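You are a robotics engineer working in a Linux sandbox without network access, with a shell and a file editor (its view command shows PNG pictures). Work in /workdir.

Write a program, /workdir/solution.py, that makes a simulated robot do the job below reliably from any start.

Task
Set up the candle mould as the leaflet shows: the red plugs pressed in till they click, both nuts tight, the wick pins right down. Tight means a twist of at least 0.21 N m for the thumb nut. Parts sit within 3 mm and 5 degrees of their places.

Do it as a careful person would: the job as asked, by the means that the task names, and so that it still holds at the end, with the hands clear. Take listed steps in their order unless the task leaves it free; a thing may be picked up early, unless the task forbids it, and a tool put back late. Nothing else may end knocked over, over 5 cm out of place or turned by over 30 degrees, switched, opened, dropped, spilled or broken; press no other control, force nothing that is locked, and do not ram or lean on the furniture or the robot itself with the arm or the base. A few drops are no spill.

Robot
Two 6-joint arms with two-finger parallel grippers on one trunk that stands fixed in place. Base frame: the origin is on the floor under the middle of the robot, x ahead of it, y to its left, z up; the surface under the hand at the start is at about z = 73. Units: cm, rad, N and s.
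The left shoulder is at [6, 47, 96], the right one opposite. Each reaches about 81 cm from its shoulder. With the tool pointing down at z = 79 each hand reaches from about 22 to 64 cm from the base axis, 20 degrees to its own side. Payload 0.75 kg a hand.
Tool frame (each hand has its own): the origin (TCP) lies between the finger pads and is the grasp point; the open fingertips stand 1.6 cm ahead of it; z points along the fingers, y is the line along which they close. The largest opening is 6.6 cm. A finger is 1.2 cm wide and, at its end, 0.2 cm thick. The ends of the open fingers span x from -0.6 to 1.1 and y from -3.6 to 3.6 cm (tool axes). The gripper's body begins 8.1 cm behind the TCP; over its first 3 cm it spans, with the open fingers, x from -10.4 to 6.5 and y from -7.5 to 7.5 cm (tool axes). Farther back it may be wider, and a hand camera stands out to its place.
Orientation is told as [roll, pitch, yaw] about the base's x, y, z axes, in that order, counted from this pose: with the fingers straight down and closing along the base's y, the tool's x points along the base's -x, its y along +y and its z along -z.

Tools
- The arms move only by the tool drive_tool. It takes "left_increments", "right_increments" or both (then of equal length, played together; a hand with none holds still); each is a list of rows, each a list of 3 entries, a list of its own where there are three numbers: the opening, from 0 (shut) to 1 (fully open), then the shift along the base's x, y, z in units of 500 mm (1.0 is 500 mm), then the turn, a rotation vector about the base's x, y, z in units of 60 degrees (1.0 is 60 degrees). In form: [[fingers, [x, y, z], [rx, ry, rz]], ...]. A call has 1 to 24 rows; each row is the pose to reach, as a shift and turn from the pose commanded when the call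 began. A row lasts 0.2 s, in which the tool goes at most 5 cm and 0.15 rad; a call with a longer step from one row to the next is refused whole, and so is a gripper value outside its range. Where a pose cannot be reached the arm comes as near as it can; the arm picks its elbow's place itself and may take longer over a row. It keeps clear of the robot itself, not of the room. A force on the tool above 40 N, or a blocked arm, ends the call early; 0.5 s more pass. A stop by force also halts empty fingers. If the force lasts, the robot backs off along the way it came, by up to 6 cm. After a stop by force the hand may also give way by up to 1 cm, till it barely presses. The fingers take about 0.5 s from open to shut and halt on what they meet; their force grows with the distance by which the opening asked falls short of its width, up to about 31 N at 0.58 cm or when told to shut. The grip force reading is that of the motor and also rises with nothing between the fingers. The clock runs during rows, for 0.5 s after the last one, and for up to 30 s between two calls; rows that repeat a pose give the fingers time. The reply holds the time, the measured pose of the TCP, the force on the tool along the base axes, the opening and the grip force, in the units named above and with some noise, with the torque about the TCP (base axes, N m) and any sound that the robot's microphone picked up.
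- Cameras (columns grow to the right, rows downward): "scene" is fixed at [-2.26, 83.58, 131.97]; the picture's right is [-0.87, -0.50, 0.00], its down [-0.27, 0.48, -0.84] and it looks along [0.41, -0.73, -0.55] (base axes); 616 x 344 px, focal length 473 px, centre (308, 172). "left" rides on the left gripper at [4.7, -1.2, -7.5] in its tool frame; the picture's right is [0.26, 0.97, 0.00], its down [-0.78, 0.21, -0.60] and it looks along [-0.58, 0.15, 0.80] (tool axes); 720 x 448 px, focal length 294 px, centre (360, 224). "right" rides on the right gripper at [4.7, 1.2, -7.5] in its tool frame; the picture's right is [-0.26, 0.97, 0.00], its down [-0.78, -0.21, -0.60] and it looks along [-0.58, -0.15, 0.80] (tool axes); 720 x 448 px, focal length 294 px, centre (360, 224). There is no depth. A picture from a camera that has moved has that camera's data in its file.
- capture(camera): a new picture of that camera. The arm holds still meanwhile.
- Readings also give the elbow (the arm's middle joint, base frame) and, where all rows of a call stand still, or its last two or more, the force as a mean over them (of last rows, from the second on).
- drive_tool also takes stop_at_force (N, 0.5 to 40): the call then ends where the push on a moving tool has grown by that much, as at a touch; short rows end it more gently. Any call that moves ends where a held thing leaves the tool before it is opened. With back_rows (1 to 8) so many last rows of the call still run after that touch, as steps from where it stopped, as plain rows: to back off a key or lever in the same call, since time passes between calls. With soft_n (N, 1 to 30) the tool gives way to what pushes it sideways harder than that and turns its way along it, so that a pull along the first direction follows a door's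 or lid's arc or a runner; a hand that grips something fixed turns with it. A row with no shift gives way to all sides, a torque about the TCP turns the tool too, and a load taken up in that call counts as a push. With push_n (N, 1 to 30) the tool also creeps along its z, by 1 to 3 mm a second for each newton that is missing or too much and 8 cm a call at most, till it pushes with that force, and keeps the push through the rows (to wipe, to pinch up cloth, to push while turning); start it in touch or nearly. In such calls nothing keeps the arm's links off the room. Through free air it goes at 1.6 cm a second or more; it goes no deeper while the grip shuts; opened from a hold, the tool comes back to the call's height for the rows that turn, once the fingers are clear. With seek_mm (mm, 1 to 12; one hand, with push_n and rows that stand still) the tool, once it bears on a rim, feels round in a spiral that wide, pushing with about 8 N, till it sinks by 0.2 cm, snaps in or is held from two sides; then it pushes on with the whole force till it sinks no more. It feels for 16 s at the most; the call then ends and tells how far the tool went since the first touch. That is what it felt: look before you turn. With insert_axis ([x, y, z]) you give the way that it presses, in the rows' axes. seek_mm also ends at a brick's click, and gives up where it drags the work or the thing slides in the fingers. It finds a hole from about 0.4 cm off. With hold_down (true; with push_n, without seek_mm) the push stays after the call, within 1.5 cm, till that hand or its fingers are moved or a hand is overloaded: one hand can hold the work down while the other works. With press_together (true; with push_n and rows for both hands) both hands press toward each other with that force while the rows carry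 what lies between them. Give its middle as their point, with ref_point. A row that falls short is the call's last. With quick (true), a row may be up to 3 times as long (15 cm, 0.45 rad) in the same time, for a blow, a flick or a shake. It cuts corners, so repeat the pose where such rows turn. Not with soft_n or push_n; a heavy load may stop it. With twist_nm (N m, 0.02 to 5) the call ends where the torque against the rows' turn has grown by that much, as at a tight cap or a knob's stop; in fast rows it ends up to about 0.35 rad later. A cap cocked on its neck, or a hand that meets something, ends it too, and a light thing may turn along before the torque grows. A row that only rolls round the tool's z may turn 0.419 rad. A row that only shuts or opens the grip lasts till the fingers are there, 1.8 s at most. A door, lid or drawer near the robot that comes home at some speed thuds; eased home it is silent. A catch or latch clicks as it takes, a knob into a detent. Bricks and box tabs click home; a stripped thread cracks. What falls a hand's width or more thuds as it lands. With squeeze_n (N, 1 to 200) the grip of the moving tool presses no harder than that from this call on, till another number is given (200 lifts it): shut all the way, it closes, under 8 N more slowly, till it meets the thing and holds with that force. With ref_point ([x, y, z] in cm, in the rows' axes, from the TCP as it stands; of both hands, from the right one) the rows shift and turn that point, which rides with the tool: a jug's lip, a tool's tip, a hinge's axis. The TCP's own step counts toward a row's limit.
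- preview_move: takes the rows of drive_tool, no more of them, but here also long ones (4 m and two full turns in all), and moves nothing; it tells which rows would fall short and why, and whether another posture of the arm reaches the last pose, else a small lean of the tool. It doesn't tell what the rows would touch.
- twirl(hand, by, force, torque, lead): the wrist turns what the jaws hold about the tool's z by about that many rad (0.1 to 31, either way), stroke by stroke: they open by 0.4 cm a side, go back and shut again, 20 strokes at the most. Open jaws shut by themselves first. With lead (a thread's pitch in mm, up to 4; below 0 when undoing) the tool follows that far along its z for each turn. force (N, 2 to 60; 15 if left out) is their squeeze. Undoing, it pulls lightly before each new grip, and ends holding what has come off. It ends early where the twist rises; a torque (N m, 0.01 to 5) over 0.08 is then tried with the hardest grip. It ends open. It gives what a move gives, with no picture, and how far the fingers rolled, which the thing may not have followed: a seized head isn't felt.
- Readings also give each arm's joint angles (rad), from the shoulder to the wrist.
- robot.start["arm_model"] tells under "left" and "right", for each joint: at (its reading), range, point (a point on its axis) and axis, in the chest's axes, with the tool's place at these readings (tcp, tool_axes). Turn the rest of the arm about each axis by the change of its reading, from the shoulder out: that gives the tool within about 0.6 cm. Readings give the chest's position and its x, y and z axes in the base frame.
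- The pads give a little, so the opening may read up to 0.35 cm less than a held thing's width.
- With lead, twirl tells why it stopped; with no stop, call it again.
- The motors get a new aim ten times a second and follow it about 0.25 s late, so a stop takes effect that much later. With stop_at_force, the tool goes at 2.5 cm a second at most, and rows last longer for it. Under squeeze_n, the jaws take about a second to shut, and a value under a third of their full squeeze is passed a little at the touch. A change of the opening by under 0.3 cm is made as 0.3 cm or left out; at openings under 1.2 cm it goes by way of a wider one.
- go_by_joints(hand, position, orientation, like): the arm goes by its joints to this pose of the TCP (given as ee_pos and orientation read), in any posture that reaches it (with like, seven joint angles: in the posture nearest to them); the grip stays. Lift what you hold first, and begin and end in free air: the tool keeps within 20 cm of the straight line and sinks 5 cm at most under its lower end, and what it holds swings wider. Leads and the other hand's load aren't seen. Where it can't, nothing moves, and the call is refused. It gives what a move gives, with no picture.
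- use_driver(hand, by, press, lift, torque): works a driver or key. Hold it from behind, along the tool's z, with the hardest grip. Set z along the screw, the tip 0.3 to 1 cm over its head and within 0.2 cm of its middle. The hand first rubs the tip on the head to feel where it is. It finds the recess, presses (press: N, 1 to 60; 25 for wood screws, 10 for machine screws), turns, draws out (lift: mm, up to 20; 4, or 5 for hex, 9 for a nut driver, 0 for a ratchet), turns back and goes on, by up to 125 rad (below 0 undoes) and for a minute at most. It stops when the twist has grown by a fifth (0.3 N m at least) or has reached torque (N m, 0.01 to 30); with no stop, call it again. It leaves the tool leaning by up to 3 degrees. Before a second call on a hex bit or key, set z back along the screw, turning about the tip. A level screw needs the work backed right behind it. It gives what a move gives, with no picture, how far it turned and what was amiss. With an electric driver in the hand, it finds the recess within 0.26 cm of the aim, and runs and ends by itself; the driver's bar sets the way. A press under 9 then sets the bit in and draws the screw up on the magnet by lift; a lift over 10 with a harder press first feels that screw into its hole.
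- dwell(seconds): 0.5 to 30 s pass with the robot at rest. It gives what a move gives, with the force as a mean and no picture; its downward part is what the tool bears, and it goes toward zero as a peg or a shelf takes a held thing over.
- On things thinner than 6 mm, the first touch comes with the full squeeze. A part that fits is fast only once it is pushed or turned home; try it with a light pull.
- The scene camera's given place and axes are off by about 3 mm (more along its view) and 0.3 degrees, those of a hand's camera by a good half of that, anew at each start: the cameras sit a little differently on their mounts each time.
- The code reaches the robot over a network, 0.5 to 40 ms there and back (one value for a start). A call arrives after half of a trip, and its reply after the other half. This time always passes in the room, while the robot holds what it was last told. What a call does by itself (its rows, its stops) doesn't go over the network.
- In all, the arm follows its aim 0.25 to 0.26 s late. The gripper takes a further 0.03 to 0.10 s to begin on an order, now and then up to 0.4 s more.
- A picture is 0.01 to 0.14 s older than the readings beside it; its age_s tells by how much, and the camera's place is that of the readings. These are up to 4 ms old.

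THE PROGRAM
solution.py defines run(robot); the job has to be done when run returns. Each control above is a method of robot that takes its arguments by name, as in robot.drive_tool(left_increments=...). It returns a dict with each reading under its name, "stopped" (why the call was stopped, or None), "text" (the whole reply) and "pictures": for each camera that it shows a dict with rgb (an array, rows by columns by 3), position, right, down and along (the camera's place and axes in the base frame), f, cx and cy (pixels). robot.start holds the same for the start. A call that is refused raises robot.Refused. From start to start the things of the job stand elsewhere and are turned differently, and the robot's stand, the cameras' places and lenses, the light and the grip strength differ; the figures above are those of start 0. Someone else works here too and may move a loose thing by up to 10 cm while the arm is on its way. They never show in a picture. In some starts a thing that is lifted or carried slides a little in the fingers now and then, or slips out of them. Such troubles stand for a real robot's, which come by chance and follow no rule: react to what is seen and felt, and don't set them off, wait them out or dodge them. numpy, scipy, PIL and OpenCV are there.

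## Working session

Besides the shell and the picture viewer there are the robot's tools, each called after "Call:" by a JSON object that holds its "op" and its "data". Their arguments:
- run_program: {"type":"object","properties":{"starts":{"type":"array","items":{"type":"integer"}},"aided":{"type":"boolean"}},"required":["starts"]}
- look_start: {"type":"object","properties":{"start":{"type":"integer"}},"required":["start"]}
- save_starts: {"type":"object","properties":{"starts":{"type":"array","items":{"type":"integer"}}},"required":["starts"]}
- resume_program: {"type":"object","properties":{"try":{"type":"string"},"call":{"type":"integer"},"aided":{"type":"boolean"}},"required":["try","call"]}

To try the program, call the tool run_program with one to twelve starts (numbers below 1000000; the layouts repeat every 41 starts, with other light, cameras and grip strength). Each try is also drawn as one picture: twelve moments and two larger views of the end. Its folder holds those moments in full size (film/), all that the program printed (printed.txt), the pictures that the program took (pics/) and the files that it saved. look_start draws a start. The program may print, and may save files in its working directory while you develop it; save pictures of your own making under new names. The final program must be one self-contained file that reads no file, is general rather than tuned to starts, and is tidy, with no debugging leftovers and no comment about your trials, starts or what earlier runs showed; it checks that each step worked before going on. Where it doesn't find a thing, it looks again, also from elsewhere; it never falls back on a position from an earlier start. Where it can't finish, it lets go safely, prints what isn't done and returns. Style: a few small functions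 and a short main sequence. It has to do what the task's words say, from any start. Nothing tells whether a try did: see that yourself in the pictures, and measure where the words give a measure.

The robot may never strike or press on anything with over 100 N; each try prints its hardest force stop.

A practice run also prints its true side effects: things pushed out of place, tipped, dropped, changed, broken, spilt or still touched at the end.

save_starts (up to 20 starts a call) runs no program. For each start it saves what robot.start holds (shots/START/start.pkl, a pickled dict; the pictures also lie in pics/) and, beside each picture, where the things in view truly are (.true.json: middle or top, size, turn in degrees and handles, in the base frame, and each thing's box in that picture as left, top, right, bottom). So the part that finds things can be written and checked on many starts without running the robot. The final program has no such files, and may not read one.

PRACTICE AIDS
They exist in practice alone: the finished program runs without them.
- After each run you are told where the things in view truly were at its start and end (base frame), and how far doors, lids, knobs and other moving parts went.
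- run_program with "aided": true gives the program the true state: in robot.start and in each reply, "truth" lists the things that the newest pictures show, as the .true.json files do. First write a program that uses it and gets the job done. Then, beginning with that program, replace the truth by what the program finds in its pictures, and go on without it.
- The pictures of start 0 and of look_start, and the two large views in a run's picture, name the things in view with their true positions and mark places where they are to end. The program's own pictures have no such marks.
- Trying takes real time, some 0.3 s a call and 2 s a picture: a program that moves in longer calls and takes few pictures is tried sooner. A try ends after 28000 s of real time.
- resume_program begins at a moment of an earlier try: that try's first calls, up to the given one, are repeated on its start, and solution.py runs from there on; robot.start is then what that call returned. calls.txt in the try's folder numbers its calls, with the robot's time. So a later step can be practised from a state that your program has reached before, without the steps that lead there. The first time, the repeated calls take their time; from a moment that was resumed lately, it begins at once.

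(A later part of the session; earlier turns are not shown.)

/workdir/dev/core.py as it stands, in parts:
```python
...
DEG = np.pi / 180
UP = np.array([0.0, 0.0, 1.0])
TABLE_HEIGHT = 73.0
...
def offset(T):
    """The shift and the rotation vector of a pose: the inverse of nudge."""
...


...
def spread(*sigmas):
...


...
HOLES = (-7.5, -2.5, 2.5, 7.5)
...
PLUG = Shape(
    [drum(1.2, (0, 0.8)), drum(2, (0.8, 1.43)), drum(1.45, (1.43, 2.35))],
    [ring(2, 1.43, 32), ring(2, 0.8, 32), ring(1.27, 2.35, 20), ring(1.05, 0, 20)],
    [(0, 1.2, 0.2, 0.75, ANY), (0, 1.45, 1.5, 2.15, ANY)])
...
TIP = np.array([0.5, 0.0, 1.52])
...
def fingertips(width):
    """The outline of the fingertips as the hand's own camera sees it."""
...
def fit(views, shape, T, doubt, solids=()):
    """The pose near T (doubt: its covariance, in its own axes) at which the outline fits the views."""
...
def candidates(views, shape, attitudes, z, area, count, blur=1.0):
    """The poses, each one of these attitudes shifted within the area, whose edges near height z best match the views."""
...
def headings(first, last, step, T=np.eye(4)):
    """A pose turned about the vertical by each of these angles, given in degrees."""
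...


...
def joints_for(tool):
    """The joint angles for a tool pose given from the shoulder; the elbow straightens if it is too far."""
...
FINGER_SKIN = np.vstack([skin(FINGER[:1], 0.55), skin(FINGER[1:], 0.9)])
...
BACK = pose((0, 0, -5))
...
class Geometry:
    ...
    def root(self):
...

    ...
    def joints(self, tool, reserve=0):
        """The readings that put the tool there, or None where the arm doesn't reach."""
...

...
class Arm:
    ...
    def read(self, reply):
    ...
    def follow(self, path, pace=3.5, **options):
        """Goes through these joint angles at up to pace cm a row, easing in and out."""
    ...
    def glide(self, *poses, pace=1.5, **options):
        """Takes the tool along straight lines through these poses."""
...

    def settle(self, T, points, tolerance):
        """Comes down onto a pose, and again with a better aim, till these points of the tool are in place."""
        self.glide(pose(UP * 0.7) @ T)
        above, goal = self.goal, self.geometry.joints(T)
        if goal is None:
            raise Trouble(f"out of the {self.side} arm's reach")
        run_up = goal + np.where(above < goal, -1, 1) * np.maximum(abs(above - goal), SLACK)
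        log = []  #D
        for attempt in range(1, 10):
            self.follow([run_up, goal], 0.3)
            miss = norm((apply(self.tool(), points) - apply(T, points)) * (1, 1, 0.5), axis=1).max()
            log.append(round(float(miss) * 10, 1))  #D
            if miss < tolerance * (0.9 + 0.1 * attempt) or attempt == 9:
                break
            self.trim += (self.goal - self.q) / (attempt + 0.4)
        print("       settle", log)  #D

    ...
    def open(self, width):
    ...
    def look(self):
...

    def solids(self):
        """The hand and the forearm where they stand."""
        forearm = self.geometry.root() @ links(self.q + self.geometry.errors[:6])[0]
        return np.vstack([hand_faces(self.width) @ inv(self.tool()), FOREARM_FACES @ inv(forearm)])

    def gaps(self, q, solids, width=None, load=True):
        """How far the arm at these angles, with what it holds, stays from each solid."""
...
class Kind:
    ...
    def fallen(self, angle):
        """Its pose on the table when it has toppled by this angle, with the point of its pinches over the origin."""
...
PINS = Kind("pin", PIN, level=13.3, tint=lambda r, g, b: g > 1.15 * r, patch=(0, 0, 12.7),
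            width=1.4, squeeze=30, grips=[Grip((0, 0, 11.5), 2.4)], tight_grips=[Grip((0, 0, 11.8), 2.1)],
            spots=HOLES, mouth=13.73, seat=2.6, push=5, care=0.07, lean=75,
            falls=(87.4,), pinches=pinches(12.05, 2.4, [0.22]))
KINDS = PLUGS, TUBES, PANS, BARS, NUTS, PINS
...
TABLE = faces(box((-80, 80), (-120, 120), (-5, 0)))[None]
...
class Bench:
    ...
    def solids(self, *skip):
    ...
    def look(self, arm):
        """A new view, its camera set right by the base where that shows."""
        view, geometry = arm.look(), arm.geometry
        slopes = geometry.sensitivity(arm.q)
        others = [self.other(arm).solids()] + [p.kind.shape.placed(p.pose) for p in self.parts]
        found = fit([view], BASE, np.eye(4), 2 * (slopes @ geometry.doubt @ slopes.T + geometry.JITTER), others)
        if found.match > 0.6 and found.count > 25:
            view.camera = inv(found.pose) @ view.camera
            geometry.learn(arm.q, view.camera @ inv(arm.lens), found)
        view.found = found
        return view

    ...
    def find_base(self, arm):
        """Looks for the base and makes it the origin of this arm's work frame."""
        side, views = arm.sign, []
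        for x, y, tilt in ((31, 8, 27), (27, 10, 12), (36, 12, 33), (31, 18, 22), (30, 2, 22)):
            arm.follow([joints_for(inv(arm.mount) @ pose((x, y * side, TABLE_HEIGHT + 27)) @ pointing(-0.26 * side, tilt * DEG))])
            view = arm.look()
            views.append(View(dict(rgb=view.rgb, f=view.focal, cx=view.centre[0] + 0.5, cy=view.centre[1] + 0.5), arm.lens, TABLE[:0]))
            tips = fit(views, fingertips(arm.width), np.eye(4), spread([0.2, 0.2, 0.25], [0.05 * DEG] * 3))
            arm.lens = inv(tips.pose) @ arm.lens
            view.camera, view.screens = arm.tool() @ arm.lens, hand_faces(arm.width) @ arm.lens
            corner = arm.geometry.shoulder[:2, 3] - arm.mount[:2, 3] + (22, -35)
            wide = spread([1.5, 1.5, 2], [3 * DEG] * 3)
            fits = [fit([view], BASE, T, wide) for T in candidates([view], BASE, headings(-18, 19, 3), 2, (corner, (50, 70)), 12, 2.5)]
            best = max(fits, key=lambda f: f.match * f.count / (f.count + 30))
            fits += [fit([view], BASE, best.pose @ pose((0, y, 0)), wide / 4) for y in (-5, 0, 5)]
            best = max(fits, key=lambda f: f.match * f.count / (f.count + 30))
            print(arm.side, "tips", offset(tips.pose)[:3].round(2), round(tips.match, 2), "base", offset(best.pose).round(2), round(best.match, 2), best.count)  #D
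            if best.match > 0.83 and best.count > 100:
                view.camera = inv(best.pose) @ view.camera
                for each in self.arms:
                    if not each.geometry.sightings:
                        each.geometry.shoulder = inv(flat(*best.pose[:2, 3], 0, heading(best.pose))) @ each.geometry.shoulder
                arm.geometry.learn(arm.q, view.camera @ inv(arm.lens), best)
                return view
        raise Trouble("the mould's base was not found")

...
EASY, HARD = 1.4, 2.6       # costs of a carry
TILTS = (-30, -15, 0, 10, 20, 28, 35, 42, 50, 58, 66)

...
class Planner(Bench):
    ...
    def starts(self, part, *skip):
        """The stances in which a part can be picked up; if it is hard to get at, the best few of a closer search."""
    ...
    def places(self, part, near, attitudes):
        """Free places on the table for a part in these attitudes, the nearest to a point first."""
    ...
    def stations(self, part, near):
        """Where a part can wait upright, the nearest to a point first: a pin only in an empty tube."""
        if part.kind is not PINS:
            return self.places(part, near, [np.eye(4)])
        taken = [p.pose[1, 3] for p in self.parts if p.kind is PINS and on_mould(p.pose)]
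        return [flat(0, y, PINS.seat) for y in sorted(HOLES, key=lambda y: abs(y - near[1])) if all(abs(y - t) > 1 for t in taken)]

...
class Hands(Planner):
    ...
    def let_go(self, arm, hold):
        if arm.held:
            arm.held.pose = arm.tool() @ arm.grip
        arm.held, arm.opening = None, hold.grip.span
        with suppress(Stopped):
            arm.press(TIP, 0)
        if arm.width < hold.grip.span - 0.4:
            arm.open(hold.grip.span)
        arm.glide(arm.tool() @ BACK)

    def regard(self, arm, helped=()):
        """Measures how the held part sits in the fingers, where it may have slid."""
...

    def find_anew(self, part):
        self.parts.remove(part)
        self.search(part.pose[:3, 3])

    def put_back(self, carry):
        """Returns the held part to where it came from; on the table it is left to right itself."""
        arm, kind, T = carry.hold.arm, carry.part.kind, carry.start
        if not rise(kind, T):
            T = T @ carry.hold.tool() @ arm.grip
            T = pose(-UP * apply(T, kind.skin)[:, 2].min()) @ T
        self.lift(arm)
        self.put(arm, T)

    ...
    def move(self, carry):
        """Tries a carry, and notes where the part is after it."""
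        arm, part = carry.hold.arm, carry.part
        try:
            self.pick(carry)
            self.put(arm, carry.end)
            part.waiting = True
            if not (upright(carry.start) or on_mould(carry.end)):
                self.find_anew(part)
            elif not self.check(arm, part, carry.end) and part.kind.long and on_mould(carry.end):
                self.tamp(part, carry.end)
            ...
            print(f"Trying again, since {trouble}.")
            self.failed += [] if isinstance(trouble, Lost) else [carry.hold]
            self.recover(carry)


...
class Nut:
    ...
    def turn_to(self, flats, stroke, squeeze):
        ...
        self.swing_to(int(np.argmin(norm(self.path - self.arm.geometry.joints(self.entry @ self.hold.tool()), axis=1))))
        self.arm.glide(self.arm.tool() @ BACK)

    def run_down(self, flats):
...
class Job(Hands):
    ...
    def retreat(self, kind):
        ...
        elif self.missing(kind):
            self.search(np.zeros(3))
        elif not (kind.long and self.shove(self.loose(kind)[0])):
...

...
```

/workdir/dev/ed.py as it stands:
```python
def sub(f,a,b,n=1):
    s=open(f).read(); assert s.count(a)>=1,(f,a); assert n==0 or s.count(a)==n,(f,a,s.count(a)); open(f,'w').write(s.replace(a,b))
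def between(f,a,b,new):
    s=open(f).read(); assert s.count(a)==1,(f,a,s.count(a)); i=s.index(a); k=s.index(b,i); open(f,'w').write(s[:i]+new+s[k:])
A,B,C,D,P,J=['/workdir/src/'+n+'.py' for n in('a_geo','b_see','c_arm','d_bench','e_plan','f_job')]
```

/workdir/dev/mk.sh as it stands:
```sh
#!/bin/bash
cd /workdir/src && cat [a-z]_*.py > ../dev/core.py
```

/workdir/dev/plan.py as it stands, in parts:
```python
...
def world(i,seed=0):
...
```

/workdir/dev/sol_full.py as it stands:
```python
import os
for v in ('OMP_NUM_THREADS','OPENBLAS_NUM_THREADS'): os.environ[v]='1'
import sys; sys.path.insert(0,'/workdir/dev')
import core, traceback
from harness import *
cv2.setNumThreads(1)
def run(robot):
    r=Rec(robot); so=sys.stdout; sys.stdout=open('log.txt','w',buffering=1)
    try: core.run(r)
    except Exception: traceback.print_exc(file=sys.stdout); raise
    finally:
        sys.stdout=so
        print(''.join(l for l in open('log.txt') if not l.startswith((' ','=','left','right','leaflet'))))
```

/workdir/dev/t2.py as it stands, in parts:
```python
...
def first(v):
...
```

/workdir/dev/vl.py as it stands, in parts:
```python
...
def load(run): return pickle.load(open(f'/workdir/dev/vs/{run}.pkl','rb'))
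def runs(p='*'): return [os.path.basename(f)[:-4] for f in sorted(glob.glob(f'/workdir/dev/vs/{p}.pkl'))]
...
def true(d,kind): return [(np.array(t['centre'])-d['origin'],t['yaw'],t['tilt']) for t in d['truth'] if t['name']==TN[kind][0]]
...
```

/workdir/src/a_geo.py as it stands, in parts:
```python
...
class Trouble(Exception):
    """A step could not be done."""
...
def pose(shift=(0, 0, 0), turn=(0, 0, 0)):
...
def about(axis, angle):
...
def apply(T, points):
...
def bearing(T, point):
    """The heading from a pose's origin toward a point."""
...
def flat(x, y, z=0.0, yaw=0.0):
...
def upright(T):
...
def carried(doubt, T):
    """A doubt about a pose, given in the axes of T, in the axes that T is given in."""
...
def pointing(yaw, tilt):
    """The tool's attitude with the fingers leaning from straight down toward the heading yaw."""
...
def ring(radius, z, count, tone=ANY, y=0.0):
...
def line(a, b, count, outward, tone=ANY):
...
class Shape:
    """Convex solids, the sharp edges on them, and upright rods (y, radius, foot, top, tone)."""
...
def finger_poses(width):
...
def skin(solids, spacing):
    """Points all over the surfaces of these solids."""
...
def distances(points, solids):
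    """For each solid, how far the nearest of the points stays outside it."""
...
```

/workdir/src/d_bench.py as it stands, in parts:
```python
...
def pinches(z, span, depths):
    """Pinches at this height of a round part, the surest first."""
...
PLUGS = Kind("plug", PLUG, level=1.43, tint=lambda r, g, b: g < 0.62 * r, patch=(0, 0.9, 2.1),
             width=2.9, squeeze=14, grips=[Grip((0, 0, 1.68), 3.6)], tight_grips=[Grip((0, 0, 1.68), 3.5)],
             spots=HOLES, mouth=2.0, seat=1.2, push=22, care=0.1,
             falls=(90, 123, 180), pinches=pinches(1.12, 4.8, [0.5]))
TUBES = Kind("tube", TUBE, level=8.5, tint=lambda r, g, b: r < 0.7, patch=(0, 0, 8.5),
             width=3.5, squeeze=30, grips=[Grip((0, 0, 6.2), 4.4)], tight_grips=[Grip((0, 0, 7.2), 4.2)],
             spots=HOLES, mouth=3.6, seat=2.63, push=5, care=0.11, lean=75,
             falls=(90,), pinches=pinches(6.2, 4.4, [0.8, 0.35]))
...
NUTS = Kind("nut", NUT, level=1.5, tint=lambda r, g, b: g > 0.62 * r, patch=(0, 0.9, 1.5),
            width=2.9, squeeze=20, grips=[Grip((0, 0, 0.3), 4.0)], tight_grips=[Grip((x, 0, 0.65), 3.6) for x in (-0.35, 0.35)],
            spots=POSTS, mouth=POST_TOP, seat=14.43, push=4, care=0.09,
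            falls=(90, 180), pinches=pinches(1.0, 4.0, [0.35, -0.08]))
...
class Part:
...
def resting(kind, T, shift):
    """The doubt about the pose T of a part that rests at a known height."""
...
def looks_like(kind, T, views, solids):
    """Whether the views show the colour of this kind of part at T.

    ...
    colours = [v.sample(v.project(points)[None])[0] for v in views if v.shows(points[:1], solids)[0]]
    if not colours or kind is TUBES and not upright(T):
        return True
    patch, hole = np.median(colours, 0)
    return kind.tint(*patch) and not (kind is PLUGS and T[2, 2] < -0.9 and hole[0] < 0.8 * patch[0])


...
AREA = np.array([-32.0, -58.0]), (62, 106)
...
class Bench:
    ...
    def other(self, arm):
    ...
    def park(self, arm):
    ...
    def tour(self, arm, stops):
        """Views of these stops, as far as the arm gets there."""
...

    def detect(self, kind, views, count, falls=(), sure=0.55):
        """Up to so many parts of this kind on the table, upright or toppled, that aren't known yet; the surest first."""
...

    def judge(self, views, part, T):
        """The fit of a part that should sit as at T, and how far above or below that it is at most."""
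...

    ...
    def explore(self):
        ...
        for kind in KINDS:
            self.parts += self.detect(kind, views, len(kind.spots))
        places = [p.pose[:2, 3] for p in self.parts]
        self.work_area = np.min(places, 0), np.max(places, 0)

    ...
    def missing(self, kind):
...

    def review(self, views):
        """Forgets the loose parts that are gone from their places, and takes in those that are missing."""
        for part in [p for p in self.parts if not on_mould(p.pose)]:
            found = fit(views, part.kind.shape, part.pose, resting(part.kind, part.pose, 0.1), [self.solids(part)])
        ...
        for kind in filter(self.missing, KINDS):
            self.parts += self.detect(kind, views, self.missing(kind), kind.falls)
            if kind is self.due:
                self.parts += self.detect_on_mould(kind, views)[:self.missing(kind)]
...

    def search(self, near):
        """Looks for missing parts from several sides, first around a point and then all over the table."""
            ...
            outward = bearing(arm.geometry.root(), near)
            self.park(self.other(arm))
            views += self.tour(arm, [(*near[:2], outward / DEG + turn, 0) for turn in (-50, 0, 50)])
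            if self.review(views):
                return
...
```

```bash
cd /workdir/dev; cat plan2.py; cat plan.py | head -40
```

```text
"""offline planner test: toppled parts"""
import os
for v in ('OMP_NUM_THREADS','OPENBLAS_NUM_THREADS'): os.environ[v]='1'
from plan import *
def go2(i,kind,angle,seed):
    j,b=world(i,seed); rng=np.random.default_rng(seed*100+i); log=[]; t0=time.time()
    for k in KINDS[:KINDS.index(kind)]:
        for p,y in zip([p for p in j.parts if p.kind is k],k.spots): p.pose=flat(0,y,k.seat); p.home=True
    ps=[p for p in j.parts if p.kind is kind]; rng.shuffle(ps); n=rng.integers(len(ps))
    side=np.sign(sum(p.pose[1,3] for p in ps)); spots=sorted(kind.spots,key=lambda y:y*side)
    for p,y in zip(ps[:n],spots): p.pose=flat(0,y,kind.seat); p.home=True
    p=ps[n]; src=p.pose[:2,3]
    while True:
        xy=src+(np.array([0,spots[n]])-src)*rng.uniform(0,.6)+rng.normal(0,5,2)
        T=flat(*xy,0,rng.uniform(0,2*np.pi))@kind.fallen(angle)
        if distances(apply(T,kind.skin),j.solids(p)).min()>0: break
    p.pose=T; gap=distances(apply(T,kind.skin),j.solids(p)).min()
    def at(a,T): a.q=a.goal=a.geometry.joints(T)
    def trav(a,q,what):
        if q is None: log.append('!NOIK'+what); return
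        p=a.route(q,j.obstacles(a),4 if a.held else 13)
        if p is None: log.append('!NOROUTE'+what)
        a.q=a.goal=q
    def move(c):
        a=c.hold.arm; k=c.part.kind; o=j.other(a)
        if abs(o.q-o.rest).max()>.05: trav(o,o.rest,'park')
        G=c.hold.tool(); a.width=c.hold.grip.span; trav(a,a.geometry.joints(c.start@G@BACK),'pick'); a.held=c.part; a.grip=inv(G); a.width=c.hold.grip.span-1
        at(a,pose(UP*(rise(k,c.start)+HOVER))@c.start@G); trav(a,a.geometry.joints(pose(UP*(rise(k,c.end)+HOVER))@c.end@G),'bring')
        a.held=None; a.width=c.hold.grip.span; c.part.pose=c.end; c.part.waiting=True; at(a,c.end@G@BACK)
        log.append('%s%s%d%s(%.1f)'%(k.name[:2],a.side[0].upper(),round(c.hold.tilt/DEG),('d%.1f'%c.hold.grip.depth if isinstance(c.hold.grip,Pinch) else '')+('' if on_mould(c.end) else '->%d,%d@%d'%(*c.end[:2,3],np.arccos(np.clip(c.end[2,2],-1,1))/DEG+.5)),c.cost))
    j.move=move; j.shove=lambda p:False
    try: j.fill(kind,spots[n])
    except Trouble as e: log.append('FAIL '+str(e))
    print(i,b,kind.name,angle,xy.round(),'hd',round(bearing(T,apply(T,UP))/DEG),'gap %.1f'%gap,'%.0fs'%(time.time()-t0),' '.join(log),flush=True)
if __name__=='__main__':
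    for i in eval(sys.argv[1]):
        for kind in eval(sys.argv[2]):
            for a in kind.falls: go2(i,kind,a,int(sys.argv[3]))
"""offline planner test on all layouts"""
from core import *
import pickle,json,sys,time
LEAF=json.load(open('leaf.json'))
HID={3:[(PLUGS,-19.4,30.6),(PLUGS,-19.1,20.3),(PANS,-15,1)],15:[(PLUGS,-19.5,25),(PANS,-17.5,0)],20:[(PLUGS,-19.5,25)]}
def world(i,seed=0):
    s=pickle.load(open(f'../shots/{i}/start.pkl','rb'))
    class R: start=s
    j=Job(R); t=json.load(open(f'../shots/{i}/pics/000_scene.true.json'))['things']
    seen={}
    for c in ('scene','left','right'):
        for x in json.load(open(f'../shots/{i}/pics/000_{c}.true.json'))['things']: seen[x['name'],tuple(x['centre'])]=x
    t=list(seen.values())
    pins=[x['centre'] for x in t if x['name']=='wick pin']; bx=pins[0][0]-8; by=max(p[1] for p in pins)+19.4
    by=round(by/5)*5
    rng=np.random.default_rng(seed+i)
    for a in j.arms:
        side=np.sign(a.mount[1,3]); a.geometry.shoulder=pose((-bx,-by,-73))@a.mount; a.geometry.errors[:6]=rng.normal(0,1.8*DEG,6)*(seed>0)
        a.q=joints_for(pose((23, -4 * side, 8)) @ pointing(-0.2 * side, 0))
    j.fixtures=np.vstack([BASE.faces,STAND@pose((bx,by,73)),BLOCK.placed(flat(8,-24.5)),LEAFLET.placed(flat(*LEAF[str(i)][:2],0,LEAF[str(i)][2]))])
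    K={'rubber plug':PLUGS,'mould tube':TUBES,'pouring pan':PANS,'wick bar':BARS,'thumb nut':NUTS}
    for x in t:
        if x['name'] in K:
            k=K[x['name']]; j.parts.append(Part(k,flat(x['centre'][0]-bx,x['centre'][1]-by,0,(x['yaw']-90)*DEG*k.long)))
    for n in range(4): j.parts.append(Part(PINS,flat(8,-19.4-3.4*n,.5)))
    for k,x,y in HID.get(i,[]):
        if all(p.kind is not k or norm(p.pose[:2,3]-(x,y))>1 for p in j.parts): j.parts.append(Part(k,flat(x,y)))
    for k in KINDS:
        while len([p for p in j.parts if p.kind is k])<len(k.spots):
            n=len(j.parts); j.parts.append(Part(k,flat(-5-(n-14)*5,(-38 if k is TUBES else 40)))); print('   (made up',k.name,')')
    P=[p.pose[:2,3] for p in j.parts]; j.work_area=np.min(P,0),np.max(P,0)
    return j,(round(bx),by)
def go(i,seed=0):
    j,b=world(i,seed); log=[]; t0=time.time()
    def at(a,T): a.q=a.goal=a.geometry.joints(T)
    def trav(a,q,what):
        if q is None: log.append('!NOIK'+what); return
        p=a.route(q,j.obstacles(a),4 if a.held else 13)
        if p is None: log.append('!NOROUTE'+what)
        a.q=a.goal=q
```

```bash
cd /workdir/dev; cat > t28.py <<'E'
import os
for v in ('OMP_NUM_THREADS','OPENBLAS_NUM_THREADS'): os.environ[v]='1'
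from plan import *
def case(i,seed):
    j,b=world(i,seed); rng=np.random.default_rng(seed*100+i); kind=PINS
    for k in KINDS[:5]:
        for p,y in zip([p for p in j.parts if p.kind is k],k.spots): p.pose=flat(0,y,k.seat); p.home=True
    ps=[p for p in j.parts if p.kind is kind]; n=rng.integers(4)
    for p,y in zip(ps[:n],HOLES[::-1]): p.pose=flat(0,y,kind.seat); p.home=True
    p=ps[n]
    while True:
        T=flat(*rng.normal((8,-11),(4,8)),0,rng.uniform(0,2*np.pi))@pose((5.5,0,0))@kind.fallen(87.4)
        if distances(apply(T,kind.skin),j.solids(p)).min()>0: break
    p.pose=T; return j,p,b,HOLES[::-1][n]
if __name__=='__main__':
  for i in range(int(sys.argv[1]),41,2):
    j,p,b,y=case(i,1); T=p.pose; t0=time.time(); sol=np.vstack([TABLE,j.solids(p)]); res=[]
    for z,span,depth in [(12.05,2.4,.22),(9.5,1.4,.2),(6.5,1.4,.15),(3.5,1.4,.1),(1,1.4,.05)]:
        best=(-9,)
        P=apply(T,(0,0,z)); ax=bearing(T,apply(T,UP))
        for a in j.arms:
          for yaw in range(0,360,15):
            for lean in (0,15,30,45,60):
              for roll in (0,-25,25,180,155,205):
                pass
        # tool: closing axis within 'skew' of perpendicular to the rod; any lean direction
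        for a in j.arms:
          for half in (0,np.pi):
           for skew in (0,-25,25):
            for pitch in range(-60,61,12):
              for roll in (0,-15,15,-30,30,-45,45):
                R=about(2,ax+half+skew*DEG)@about(0,roll*DEG)@pointing(0,pitch*DEG)
                tool=pose(P*(1,1,0))@R@pose(-TIP); low=min(apply(tool@F,FINGER_SKIN)[:,2].min() for F in finger_poses(span)); tool=pose(UP*(.1-low))@tool
                q=a.geometry.joints(tool,.3)
                if q is None: continue
                g=a.gaps(q,sol[1:],span,False).min(); g=min(g,a.gaps(q,sol[:1],span,False).min()+.9)
                sc=min(g,1)-abs(roll)/300-abs(skew)/300
                if sc>best[0]: best=(round(sc,2),round(g,1),a.side[0],skew,pitch,roll)
        res.append(best[1:])
    print(i,b,apply(T,(0,0,12))[:2].round(),apply(T,(0,0,0))[:2].round(),'now',len(j.starts(p)),' '.join(str(r).replace('np.float64','').replace(' ','') for r in res),flush=True)
E
(timeout 560 python t28.py 0 > o0.txt & timeout 560 python t28.py 1 > o1.txt; wait); cat o0.txt o1.txt | grep -v made
```

```text
0 (50, 10) [  6. -17.] [ 4. -5.] now 0 ((-0.2),'r',-25,36,-45) ((0.1),'r',0,36,-45) ((-0.1),'r',-25,60,-45) ((-0.7),'r',25,12,-30) ((-0.9),'r',0,48,-30)
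2 (45, -5) [ 13. -21.] [ 12. -33.] now 1 ((0.7),'r',-25,12,15) ((0.4),'r',-25,0,-15) ((0.4),'r',-25,-12,0) ((1.0),'r',0,36,15) ((1.0),'r',0,36,0)
4 (50, 5) [  7. -16.] [ 9. -4.] now 0 ((-0.1),'r',25,0,15) ((-0.3),'r',0,24,-15) ((-0.5),'r',0,-24,15) ((-0.5),'r',0,36,-15) ((-0.8),'r',25,36,-45)
6 (45, -10) [  5. -17.] [ 9. -5.] now 0 ((0.3),'r',-25,-48,45) ((0.2),'r',0,48,-45) ((0.1),'r',25,-24,0) ((-0.4),'r',25,-24,0) ((-0.4),'r',0,0,0)
8 (45, 0) [ 5. 10.] [12. -0.] now 0 ((0.5),'l',0,48,-45) ((0.1),'l',-25,60,-15) ((-0.3),'l',25,-12,30) ((-0.4),'l',25,24,-30) ((-0.8),'l',0,-36,15)
10 (40, -5) [  4. -20.] [ 11. -11.] now 7 ((1.0),'r',0,48,-15) ((0.4),'r',0,48,-45) ((-0.2),'r',-25,-48,15) ((-0.2),'r',25,0,0) ((-0.2),'r',0,-12,0)
12 (55, -5) [ 6. -0.] [ 11. -11.] now 0 ((-1.5),'r',25,-24,-45) ((-1.4),'r',25,24,30) ((-0.9),'r',-25,48,-30) ((-0.3),'r',25,0,45) ((-0.4),'r',0,-12,30)
14 (50, -5) [ 10. -17.] [ -2. -16.] now 0 ((-0.6),'r',25,12,0) ((-0.4),'r',0,12,-15) ((1.0),'r',-25,-12,-45) ((1.0),'r',25,48,15) ((1.0),'r',0,-36,-15)
16 (50, -15) [6. 5.] [10. -7.] now 0 ((-1.2),'r',25,12,-15) ((-1.2),'r',-25,-12,0) ((-0.5),'r',25,36,-30) ((-0.3),'r',0,36,-15) ((-0.4),'r',0,24,-15)
18 (55, 0) [11. -5.] [  9. -16.] now 0 () ((-1.2),'r',-25,60,-15) ((-0.8),'r',0,36,-30) ((-0.1),'r',0,-24,30) ((-0.3),'r',25,0,45)
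20 (40, 5) [  3. -17.] [ 12. -10.] now 1 ((1.0),'r',0,48,15) ((0.6),'r',0,60,-30) ((0.1),'r',25,-48,45) ((-0.1),'r',0,-12,-15) ((0.2),'r',-25,24,15)
22 (45, -10) [ 7. -6.] [  4. -17.] now 0 ((-0.4),'r',0,36,15) ((-0.4),'r',0,48,0) ((0.0),'r',25,-24,0) ((0.3),'r',25,-24,45) ((0.9),'r',25,24,-45)
24 (50, 5) [  6. -25.] [  6. -13.] now 0 ((-0.3),'r',-25,-36,45) ((-0.0),'r',0,0,45) ((-0.1),'r',0,0,45) ((0.1),'r',0,36,-45) ((0.2),'r',0,-36,45)
26 (40, 5) [  7. -16.] [ 5. -5.] now 0 ((-0.2),'r',0,0,0) ((0.1),'r',0,12,0) ((-0.2),'r',0,-24,0) ((-0.2),'r',25,24,0) ((-0.4),'r',25,48,-15)
28 (50, 0) [  5. -17.] [  5. -29.] now 0 ((0.2),'r',25,12,-45) ((0.4),'r',0,0,45) ((0.3),'r',0,0,45) ((0.3),'r',0,0,45) ((0.3),'r',0,0,45)
30 (50, 5) [  4. -17.] [ 8. -6.] now 0 ((1.0),'r',0,48,-30) ((0.6),'r',25,36,-45) ((0.0),'r',0,60,-45) ((-0.4),'r',0,48,0) ((-0.3),'r',0,-48,0)
32 (45, 0) [  3. -15.] [  6. -27.] now 0 ((0.8),'r',-25,60,-30) ((1.0),'r',0,-24,30) ((1.0),'r',0,0,30) ((0.7),'r',0,24,45) ((0.2),'r',25,48,45)
34 (40, 5) [  9. -13.] [ 7. -1.] now 0 ((0.0),'r',0,-12,15) ((-0.2),'r',-25,-36,15) ((-0.3),'r',25,24,-15) ((-0.4),'r',25,-12,15) ((-0.5),'r',0,48,-15)
36 (50, 5) [ 10. -16.] [12. -5.] now 0 ((-0.4),'r',0,12,-30) ((-0.4),'r',-25,24,-15) ((-0.3),'r',-25,-36,15) ((-0.9),'r',-25,60,-15) ()
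38 (50, 5) [  5. -16.] [  2. -27.] now 0 ((0.4),'r',0,-36,45) ((0.8),'r',0,-24,45) ((1.0),'r',0,-12,15) ((1.0),'r',-25,36,0) ((1.0),'r',0,36,-15)
40 (50, 0) [  1. -18.] [  4. -30.] now 0 ((1.0),'r',0,24,-30) ((1.0),'r',0,-12,15) ((1.0),'r',0,12,-15) ((1.0),'r',0,12,15) ((1.0),'r',0,-12,-30)
1 (50, -10) [13.  0.] [ 11. -12.] now 0 ((-0.0),'r',25,36,-30) ((0.1),'r',-25,36,15) ((0.4),'r',0,36,0) ((0.3),'r',0,24,0) ((0.5),'r',0,12,0)
3 (40, -5) [ 11. -18.] [ 14. -30.] now 0 ((-0.1),'r',25,48,0) ((0.9),'r',25,-24,-15) ((1.0),'r',25,24,15) ((1.0),'r',0,48,15) ((1.0),'r',0,36,0)
5 (50, 0) [ 14. -24.] [ 10. -36.] now 0 ((-0.2),'r',-25,-48,-45) ((-0.2),'r',0,-12,0) ((0.4),'r',0,36,15) ((1.0),'r',0,48,15) ((1.0),'r',0,24,0)
7 (50, 5) [ 15. -18.] [  4. -12.] now 0 ((-0.3),'r',25,24,15) ((-1.0),'r',0,-24,-15) ((-0.5),'r',0,-36,-30) ((-0.3),'r',25,12,15) ((-0.3),'r',0,0,-30)
9 (45, 10) [  9. -15.] [ 8. -3.] now 0 ((-0.2),'r',0,12,-15) ((-0.3),'r',-25,24,0) ((-0.4),'r',0,24,-15) ((-0.4),'r',25,-24,30) ((-0.8),'r',0,48,-30)
11 (45, 0) [ 9. -5.] [6. 6.] now 0 ((-0.1),'r',25,-24,45) ((-0.7),'r',25,24,-30) ((-0.9),'l',-25,60,30) ((-0.6),'l',-25,48,15) ((-0.4),'l',0,48,0)
13 (45, 0) [  9. -13.] [11. -1.] now 0 ((-0.1),'r',0,24,-15) ((-0.1),'r',25,-24,15) ((-0.5),'r',0,24,0) ((-0.5),'r',25,24,-15) ((-0.7),'r',-25,-24,0)
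15 (40, 0) [  5. -20.] [11. -9.] now 0 ((0.4),'r',-25,-48,45) ((-0.5),'r',0,-12,45) ((0.0),'r',25,12,0) ((0.0),'r',25,-24,15) ((-0.1),'r',-25,12,0)
17 (50, -5) [  5. -20.] [ 9. -9.] now 0 ((0.2),'r',-25,-48,45) ((-0.4),'r',0,-12,45) ((-0.2),'r',0,48,-45) ((-0.2),'r',25,24,-15) ((-0.4),'r',0,-48,30)
19 (45, 10) [  8. -14.] [  1. -23.] now 0 ((-0.3),'r',0,-36,30) ((0.1),'r',-25,60,0) ((0.9),'r',-25,48,0) ((1.0),'r',0,48,0) ((1.0),'r',0,24,0)
21 (45, 0) [5. 2.] [10. -8.] now 0 ((-0.6),'l',25,24,-45) ((-0.6),'r',25,24,-30) ((-0.3),'r',0,36,-15) ((-0.4),'r',0,24,-15) ((-0.4),'r',0,0,15)
23 (45, 0) [9. 4.] [ 4. -7.] now 0 ((0.2),'l',0,-36,-15) ((-0.3),'l',0,-36,-15) ((-0.8),'r',-25,-24,-30) ((-0.7),'r',0,36,30) ((-0.8),'r',0,-24,-30)
25 (45, 0) [  6. -15.] [ -2. -23.] now 0 ((0.1),'r',0,60,-45) ((0.7),'r',0,48,0) ((1.0),'r',0,48,0) ((1.0),'r',0,12,0) ((1.0),'r',0,0,0)
27 (45, 0) [ 10. -12.] [ 12. -23.] now 0 ((-0.2),'r',0,24,-15) ((-0.2),'r',-25,-12,0) ((-0.3),'r',0,24,15) ((-0.5),'r',25,-12,0) ((-0.0),'r',-25,-12,-15)
29 (40, 5) [  8. -11.] [8. 1.] now 0 ((0.1),'r',25,-24,15) ((-0.4),'r',0,-24,0) ((-0.4),'r',0,48,-15) ((-0.7),'l',-25,36,15) ((-0.8),'l',-25,12,0)
31 (55, -10) [ -0. -18.] [ 8. -9.] now 12 ((1.0),'r',0,-36,0) ((1.0),'r',0,-36,0) ((0.1),'r',-25,-48,-45) ((0.0),'r',25,60,-45) ((-0.4),'r',-25,12,0)
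33 (50, -5) [  4. -15.] [ 4. -3.] now 0 ((0.9),'r',25,24,-45) ((-0.1),'r',-25,60,-45) ((-0.4),'r',0,60,-45) ((-0.9),'r',0,48,0) ((-0.9),'r',25,48,-15)
35 (45, 5) [  6. -16.] [ -4. -23.] now 0 ((0.2),'r',0,-48,15) ((1.0),'r',0,48,0) ((1.0),'r',0,24,0) ((1.0),'r',0,12,0) ((1.0),'r',0,12,0)
37 (50, 5) [  1. -20.] [ 10. -11.] now 11 ((1.0),'r',0,-24,0) ((1.0),'r',0,48,0) ((0.6),'r',0,60,-30) ((-0.3),'r',0,-36,30) ((-0.5),'r',25,-24,15)
39 (45, -5) [11. -8.] [9. 4.] now 0 ((-0.3),'r',-25,-24,0) ((-0.2),'r',0,36,-15) ((-0.4),'r',-25,-12,0) ((-0.4),'r',25,24,-15) ((-0.6),'l',-25,-36,-30)
```

```bash
cd /workdir/dev; cat > e2.py <<'E'
from ed import *
# robust back-off
sub(C,'''    def settle(self, T, points, tolerance):''','''    def back_off(self):
        """Draws the fingers back along themselves, or else upward, if the arm can."""
        T = self.tool()
        path = self.line(T, T @ BACK) or self.line(T, pose(UP * 4) @ T)
        if path:
            self.follow(path, 1.5)

    def settle(self, T, points, tolerance):''')
sub(C,'''            if miss < tolerance * (0.9 + 0.1 * attempt) or attempt == 9:
                break
''','''            if miss > 1:
                raise Trouble(f"something is in the {self.side} hand's way")
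            if miss < tolerance * (0.9 + 0.1 * attempt) or attempt == 9:
                break
''')
sub(J,'''            arm.open(hold.grip.span)
        arm.glide(arm.tool() @ BACK)
''','''            arm.open(hold.grip.span)
        with suppress(Stopped):
            arm.back_off()
''')
sub(J,'''        self.arm.glide(self.arm.tool() @ BACK)
''','''        self.arm.back_off()
''')
between(J,'    def find_anew(self, part):','    def put_back','''    def find_anew(self, part):
        self.parts = [p for p in self.parts if p is not part]
        self.search(part)

''')
sub(J,'''            self.failed += [] if isinstance(trouble, Lost) else [carry.hold]
''','''            self.failed.append(carry.hold)
''')
sub(J,'''            self.search(np.zeros(3))''','''            self.search(Part(kind, np.eye(4)))''')
between(D,'    def detect(self','    def judge','''    def guesses(self, kind, views, toppled):
        """Poses on the table at which the views may show a part of this kind."""
        attitudes = headings(0, 180, 2) if kind.long else [pose(UP * 0.5 * (kind is PINS))]
        poses = candidates(views, kind.shape, attitudes, kind.level, AREA, 30 if kind is PINS else 12)
        for T in map(kind.fallen, kind.falls * toppled):
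            level = apply(T, kind.pinches[0].point)[2]
            poses += candidates(views, kind.shape, headings(0, 360, 4 if T[2, 2] > -0.9 else 360, T), level, AREA, 30, 1.5)
        return poses

    def detect(self, kind, views, guesses, sure):
        """Takes in the missing parts of this kind that the views show at these poses, the surest first."""
        solids = [self.solids()]
        found = [fit(views, kind.shape, T, resting(kind, T, 0.2 if upright(T) else 0.5), solids)
                 for T in guesses if looks_like(kind, T, views, solids)]
        for f in sorted(found, key=lambda f: -f.match * f.count / (f.count + 20)):
            apart = all(norm((p.pose - f.pose)[:2] @ np.r_[kind.skin.mean(0), 1]) > kind.width for p in self.parts if p.kind is kind)
            free = kind is PINS or distances(apply(f.pose, kind.skin), self.fixtures).min() > -0.8
            clear = f.match > sure + 0.08 * (not upright(f.pose)) and f.count > 70
            if clear and apart and free and self.missing(kind) and looks_like(kind, f.pose, views, solids):
                self.parts.append(Part(kind, f.pose))
                print("  found", kind.name, f.pose[:3, 3].round(2), f.pose[:3, 2].round(2), round(f.match, 2), f.count)  #D

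''')
sub(D,'''            self.parts += self.detect(kind, views, len(kind.spots))
''','''            self.detect(kind, views, self.guesses(kind, views, False), 0.55)
''')
between(D,'    def review(self','        for part in [p for p','''    def review(self, views, lost, sure):
        """Forgets the loose parts that are gone from their places, and takes in those that are missing."""
''')
sub(D,'''            self.parts += self.detect(kind, views, self.missing(kind), kind.falls)
''','''            last_seen = [lost.pose] * (kind is lost.kind and abs(apply(lost.pose, kind.skin)[:, 2].min()) < 0.4)
            self.detect(kind, views, self.guesses(kind, views, True) + last_seen, sure)
''')
between(D,'    def search(self, near)','            self.park(self.other(arm))\n            views += self.tour(arm, [','''    def search(self, lost):
        """Looks for missing parts from several sides, first around the one that was lost and then all over the table."""
        views, near = [], lost.pose[:3, 3]
        for arm in sorted(self.arms, key=lambda a: norm(a.geometry.root()[:2, 3] - near[:2])):
            outward = bearing(arm.geometry.root(), near)
''')
sub(D,'''            if self.review(views):''','''            if self.review(views, lost, 0.68):''')
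sub(D,'''        self.review(views)''','''        self.review(views, lost, 0.58)''')
sub(D,'''    if not colours or kind is TUBES and not upright(T):
        return True
''','''    if not colours or kind is TUBES and not upright(T):
        return upright(T) or kind is TUBES
''')
sub(P,'''        if part.kind is not PINS:
            return self.places(part, near, [np.eye(4)])
''','''        if part.kind in (PLUGS, NUTS) and not upright(part.pose):
            return self.places(part, near, [np.eye(4), *headings(0, 360, 45, part.kind.fallen(RIGHTS_ITSELF))])
        if part.kind is not PINS:
            return self.places(part, near, [np.eye(4)])
''')
sub(P,'''TILTS = (''','''RIGHTS_ITSELF = 30          # a plug or a nut that is let go at this lean, in degrees, falls upright
TILTS = (''')
E
python e2.py; bash mk.sh; grep -n "tint=" ../src/d_bench.py; timeout 500 python plan2.py 'range(0,12)' '[PLUGS]' 1 2>&1 | grep -v made | cut -c1-200
```

```text
68:PLUGS = Kind("plug", PLUG, level=1.43, tint=lambda r, g, b: g < 0.62 * r, patch=(0, 0.9, 2.1),
72:TUBES = Kind("tube", TUBE, level=8.5, tint=lambda r, g, b: r < 0.7, patch=(0, 0, 8.5),
76:PANS = Kind("pan", PAN, level=1.4, tint=lambda r, g, b: b > 0.65 * r, patch=(0, 0, 0.33),
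80:BARS = Kind("bar", BAR, level=1.2, tint=lambda r, g, b: g < 0.7, patch=(0, 0, 1.2),
84:NUTS = Kind("nut", NUT, level=1.5, tint=lambda r, g, b: g > 0.62 * r, patch=(0, 0.9, 1.5),
88:PINS = Kind("pin", PIN, level=13.3, tint=lambda r, g, b: g > 1.15 * r, patch=(0, 0, 12.7),
0 (50, 10) plug 90 [-24.  26.] hd -76 gap 4.0 3s plL55d0.5->-12,-8@0(1.2) plL20(0.3)
0 (50, 10) plug 123 [-24.  26.] hd -76 gap 4.0 5s plL80d0.5->-12,-8@30(1.9) plL5d0.5->-12,-2@0(0.2) plL20(0.4)
0 (50, 10) plug 180 [-24.  26.] hd 0 gap 4.0 16s plL135d0.5->-15,-10@90(0.9) plL-60d0.5->-12,-6@30(1.7) plL20d0.5->-12,-12@0(0.4) plL20(0.2)
1 (50, -10) plug 90 [-6.  8.] hd -28 gap 0.7 9s plR80d0.5->-14,-17@30(2.4) plR30d0.5->-10,8@0(0.6) plR28(0.6)
1 (50, -10) plug 123 [-6.  8.] hd -28 gap 0.5 14s plR90d0.5->-12,-32@30(3.2) plR70d0.5->-11,8@30(1.0) plR-30d0.5->-14,-17@0(0.5) plR28(0.6)
1 (50, -10) plug 180 [-6.  8.] hd 0 gap 0.4 21s plR140d0.5->-13,9@90(3.2) plR85d0.5->-14,-17@30(2.1) plR30d0.5->-10,8@0(0.6) plR28(0.6)
2 (45, -5) plug 90 [-17.  28.] hd -39 gap 8.0 3s plL50d0.5->-11,12@0(1.0) plR20(0.3)
2 (45, -5) plug 123 [-17.  28.] hd -39 gap 8.0 6s plL85d0.5->-10,12@30(1.5) plL0d0.5->-17,12@0(0.3) plR20(0.7)
2 (45, -5) plug 180 [-17.  28.] hd 0 gap 7.9 13s plL140d0.5->-10,13@90(0.9) plR50d0.5->-15,12@0(2.2) plR20(0.4)
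3 (40, -5) plug 90 [-12.  28.] hd 37 gap 4.4 9s plL-35d0.5->-11,19@0(1.1) plL35(0.9)
3 (40, -5) plug 123 [-12.  28.] hd 37 gap 4.3 18s plL-65d0.5->-11,18@30(2.2) plR50d0.5->-13,-16@30(2.0) plR-30d0.5->-1,-22@30(0.1) plR-25d0.5->-13,-16@0(0.5) plL35(0.9)
3 (40, -5) plug 180 [-12.  28.] hd 0 gap 4.3 18s plL135d0.5->-11,18@90(2.7) plL50d0.5->-5,21@0(1.0) plL35(0.9)
4 (50, 5) plug 90 [-15.  29.] hd -89 gap 5.0 2s plL45d0.5->-15,-17@0(1.6) plL10(0.6)
4 (50, 5) plug 123 [-15.  29.] hd -89 gap 4.8 7s plL80d0.5->-15,-17@30(1.2) plL55d0.5->-9,22@0(1.5) plL10(0.6)
4 (50, 5) plug 180 [-15.  29.] hd 0 gap 5.0 13s plL135d0.5->-14,-15@90(1.5) plR85d0.5->-19,-18@30(0.7) plR5d0.5->-13,-17@0(0.3) plL28(0.6)
5 (50, 0) plug 90 [-7. 25.] hd 74 gap 8.9 4s plL-30d0.5->-15,18@0(0.8) plL35(1.4)
5 (50, 0) plug 123 [-7. 25.] hd 74 gap 8.9 6s plL75d0.5->-16,17@30(0.8) plL0d0.5->-11,20@0(0.1) plL35(1.4)
5 (50, 0) plug 180 [-7. 25.] hd 0 gap 8.9 17s plL-130d0.5->-15,-16@90(1.5) plR75d0.5->-16,17@30(1.6) plL0d0.5->-11,20@0(0.1) plL35(1.4)
6 (45, -10) plug 90 [-4. 17.] hd 50 gap 0.5 7s plL50d0.5->-10,13@0(2.4) plR28(1.0)
6 (45, -10) plug 123 [-4. 17.] hd 50 gap 0.4 23s plL-95d0.5->-11,9@90(1.4) plR-70d0.5->-10,-19@30(1.4) plR-25d0.5->-16,-20@0(0.7) plR35(1.0)
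6 (45, -10) plug 180 [-4. 17.] hd 0 gap 0.4 25s plL-125d0.5->-11,14@90(1.8) plL50d0.5->-16,15@0(1.3) plR35(1.0)
7 (50, 5) plug 90 [-7. 16.] hd 39 gap 1.9 2s plL50d0.5->-11,11@0(1.8) plL20(0.3)
7 (50, 5) plug 123 [-7. 16.] hd 39 gap 1.9 3s plL-70d0.5->-12,11@30(1.3) plL45d0.5->-11,-20@0(1.0) plL42(1.0)
7 (50, 5) plug 180 [-7. 16.] hd 0 gap 2.0 10s plL-125d0.5->-11,-19@90(2.4) plR80d0.5->-12,11@30(1.2) plL45d0.5->-11,-20@0(1.0) plL42(1.0)
8 (45, 0) plug 90 [-9. 27.] hd 172 gap 5.0 4s plL-40d0.5->-17,14@0(1.4) plL28(0.7)
8 (45, 0) plug 123 [-9. 27.] hd 172 gap 4.9 12s plL-75d0.5->-16,14@30(2.2) plR65d0.5->-11,-20@30(0.9) plR-25d0.5->-5,-22@30(0.9) plR-10d0.5->-11,-21@0(0.8) plR35(1.4)
8 (45, 0) plug 180 [-9. 27.] hd 0 gap 5.1 9s plL-125d0.5->-10,13@90(1.9) plL-40d0.5->-17,14@0(1.5) plL28(0.7)
9 (45, 10) plug 90 [-11.  14.] hd 70 gap 2.4 3s plL-40d0.5->-11,19@0(1.3) plL35(1.2)
9 (45, 10) plug 123 [-11.  14.] hd 70 gap 2.3 6s plL75d0.5->-12,18@30(1.4) plL0d0.5->-7,21@0(0.1) plL42(1.2)
9 (45, 10) plug 180 [-11.  14.] hd 0 gap 2.3 17s plL135d0.5->-12,18@90(2.3) plL45d0.5->-7,21@0(1.2) plL42(1.2)
10 (40, -5) plug 90 [-7. 37.] hd 160 gap 10.6 4s plL-50d0.5->-10,17@30(1.8) plL0d0.5->-2,21@0(0.3) plL10(0.1)
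10 (40, -5) plug 123 [-7. 37.] hd 160 gap 10.6 6s plL-75d0.5->-10,18@30(2.2) plL5d0.5->-2,21@0(0.2) plL10(0.1)
10 (40, -5) plug 180 [-7. 37.] hd 0 gap 10.6 10s plL135d0.5->-11,16@90(1.5) plL45d0.5->-2,21@0(1.1) plL10(0.1)
11 (45, 0) plug 90 [-12.  19.] hd 39 gap 1.3 3s plL50d0.5->-10,-12@0(1.7) plL28(0.7)
11 (45, 0) plug 123 [-12.  19.] hd 39 gap 1.1 10s plL-65d0.5->-10,-12@30(1.4) plR50d0.5->-14,-22@30(0.7) plR45d0.5->-10,-12@0(1.8) plL28(0.7)
11 (45, 0) plug 180 [-12.  19.] hd 0 gap 1.1 16s plL-130d0.5->-10,-13@90(1.3) plR80d0.5->-16,14@30(0.9) plL30d0.5->-10,-12@0(0.2) plL28(0.7)
```

```bash
cd /workdir/dev; cat > e3.py <<'E'
from ed import *
sub(C,'''    def solids(self):
        """The hand and the forearm''','''    def align_lens(self):
        """Sets the camera's place on the hand right, by where it sees the fingertips."""
        view = self.look()
        view.camera, view.screens = self.lens, view.screens[:0]
        tips = fit([view], fingertips(self.width), np.eye(4), spread([0.2, 0.2, 0.25], [0.05 * DEG] * 3))
        print(self.side, "tips", offset(tips.pose)[:3].round(2), round(tips.match, 2))  #D
        self.lens = inv(tips.pose) @ self.lens

    def solids(self):
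        """The hand and the forearm''')
between(D,'        side, views = arm.sign, []','            corner = arm','''        for x, y, tilt in ((31, 8, 27), (27, 10, 12), (36, 12, 33), (31, 18, 22), (30, 2, 22)):
            tool = pose((x, y * arm.sign, TABLE_HEIGHT + 27)) @ pointing(-0.26 * arm.sign, tilt * DEG)
            arm.follow([joints_for(inv(arm.mount) @ tool)])
            arm.align_lens()
            view = arm.look()
''')
sub(D,'''print(arm.side, "tips", offset(tips.pose)[:3].round(2), round(tips.match, 2), "base",''','''print(arm.side, "base",''')
sub(D,'''        view.found = found
''','''        view.found = found  #D
''')
E
python e3.py; bash mk.sh; cat > build.py <<'E'
import re
src=open('/workdir/dev/core.py').read()
out='\n'.join(l for l in src.split('\n') if not l.endswith('#D'))
out=re.sub(r'\n\n\n+(    )',r'\n\n\1',out); out=re.sub(r'\n{4,}','\n\n\n',out)
open('/workdir/dev/final.py','w').write(out); compile(out,'final','exec'); print(len(out.split('\n')),'lines')
E
python build.py; cat dryrun.py | head -60
```

```text
1768 lines
"""control flow dry run with a perfect robot"""
import plan,core,sys
from core import *
np.set_printoptions(precision=2,suppress=True,linewidth=200)
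j,b=plan.world(int(sys.argv[1]))
class R:
    n=0; truth=None
    class Refused(Exception): pass
    def checkpoint(s,j,name,e): print('==',name)
    def nut(s,j,arm,nut,hold,tag,t): print('      ',tag)
j.robot=R()
def send(self,aims,**o):
    self.q=self.goal; self.aim=aims[-1]
    if self.opening: self.width=self.opening
    elif 'squeeze_n' in o: self.width=2.72 if j.cur.grip.span==5.2 else j.cur.grip.span-1.05
    elif not self.held and j.cur.grip.span!=5.2: self.width=0
    self.reply[self.side+'_ft_torque']=[0,0,.05+.15*max(0,sum(n.flats for n in NS)-96)]; self.reply[self.side+'_contact_force']=[0,0,0]
Arm.send=send
NS=[]; oi=Nut.__init__
def ni(s,*a): oi(s,*a); NS.append(s)
Nut.__init__=ni
op=Arm.press
def press(s,p,f):
    op(s,p,f)
    if f>20: s.heard+=' snap'
Arm.press=press
oa=Hands.approach
def ap(s,h,T): s.cur=h; oa(s,h,T)
Hands.approach=ap
class V: pass
def look(s,arm):
    v=V(); v.camera=arm.tool()@arm.lens; v.found=Fit(np.eye(4),1,1,0,0); return v
Bench.look=look
core.fit=lambda views,shape,T,doubt,solids=(): Fit(T.copy(),.9,100,0,0)
Job.explore=lambda s:0
core.Job=lambda r:j
core.run(j.robot)
```

```bash
cd /workdir/dev; cat > t29.py <<'E'
from vl import *
import collections
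OLD=Shape(PLUG.solids,[ring(2, 1.43, 32), ring(2, 0.8, 32), ring(1.27, 2.35, 20)])
res=collections.defaultdict(list)
for r in runs():
    for d in load(r):
        why=d['why'][0]
        if why not in('regard','locate','check') or not d['truth']: continue
        if why=='regard' and d['held']!='plug': continue
        v=view(d); tool=d['camera']@inv(d['lens']); tip=apply(tool,TIP); C=[c for c,y,t in true(d,'plug') if norm(c-tip)<6.5 and t<12]
        if not C or (why!='regard' and any(k=='tube' and h for k,T,h,_ in d['parts'])): continue
        c=min(C,key=lambda c:norm(c-tip)); row=[]
        for S in (OLD,PLUG):
            if why=='regard':
                give=max(0,1-(d['width']+.1)/2.9); sq=np.diag([1+give/6,1-give,1,1]); g=d['grip']
                f=fit([v],S,tool@g@sq,carried(spread([.12,.04,.12],np.array([1,1.44,1])*DEG),inv(g)@pose(TIP)),[solids(d,'plug')])
            else:
                T=pose(c-UP*1.2); f=fit([v],S,T,resting(PLUGS,T,.2) if why=='locate' else spread([.15]*3,[.7*DEG]*2,.01),[solids(d,'plug')])
            row+=[f.match,*((apply(f.pose,(0,0,1.2))-c)*10)]
        res[why].append(row)
for k,a in res.items(): a=np.array(a); print(k,len(a),'\n mean',a.mean(0),'\n std ',a.std(0),'\n min',a.min(0)[[0,4]])
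E
python t29.py; timeout 300 python dryrun.py 12 | tail -3
```

```text
locate 48 
 mean [ 0.86 -0.04 -0.19  0.05  0.87 -0.04 -0.18  0.07] 
 std  [0.06 0.54 0.49 0.18 0.06 0.54 0.48 0.18] 
 min [0.69 0.67]
regard 74 
 mean [ 0.73 -0.47 -0.09  0.81  0.73 -0.44 -0.07  0.79] 
 std  [0.17 1.06 1.1  0.91 0.18 1.07 1.08 0.77] 
 min [0.31 0.2 ]
check 44 
 mean [ 0.82 -0.28 -0.08  0.19  0.84 -0.32 -0.05  0.26] 
 std  [0.06 0.17 0.18 0.32 0.06 0.14 0.2  0.32] 
 min [0.67 0.69]
    check pin [0. 0. 0.] [ 0.  0. -0.] 0.9 0.9 100 error 0.0
    check pin [-0.  0.  0.] [ 0.  0. -0.] 0.9 0.9 100 error 0.0
The candle mould is set up.
```

```bash
cd /workdir; cp dev/sol_full.py solution.py; cp dev/core.py dev/core_028.py; rm -rf dev/src_v5; cp -r src dev/src_v5; df -h /workdir | tail -1; du -sh runs
```

```text
/dev/vda        252G  7.3G   74G   9% /
5.2G	runs
```

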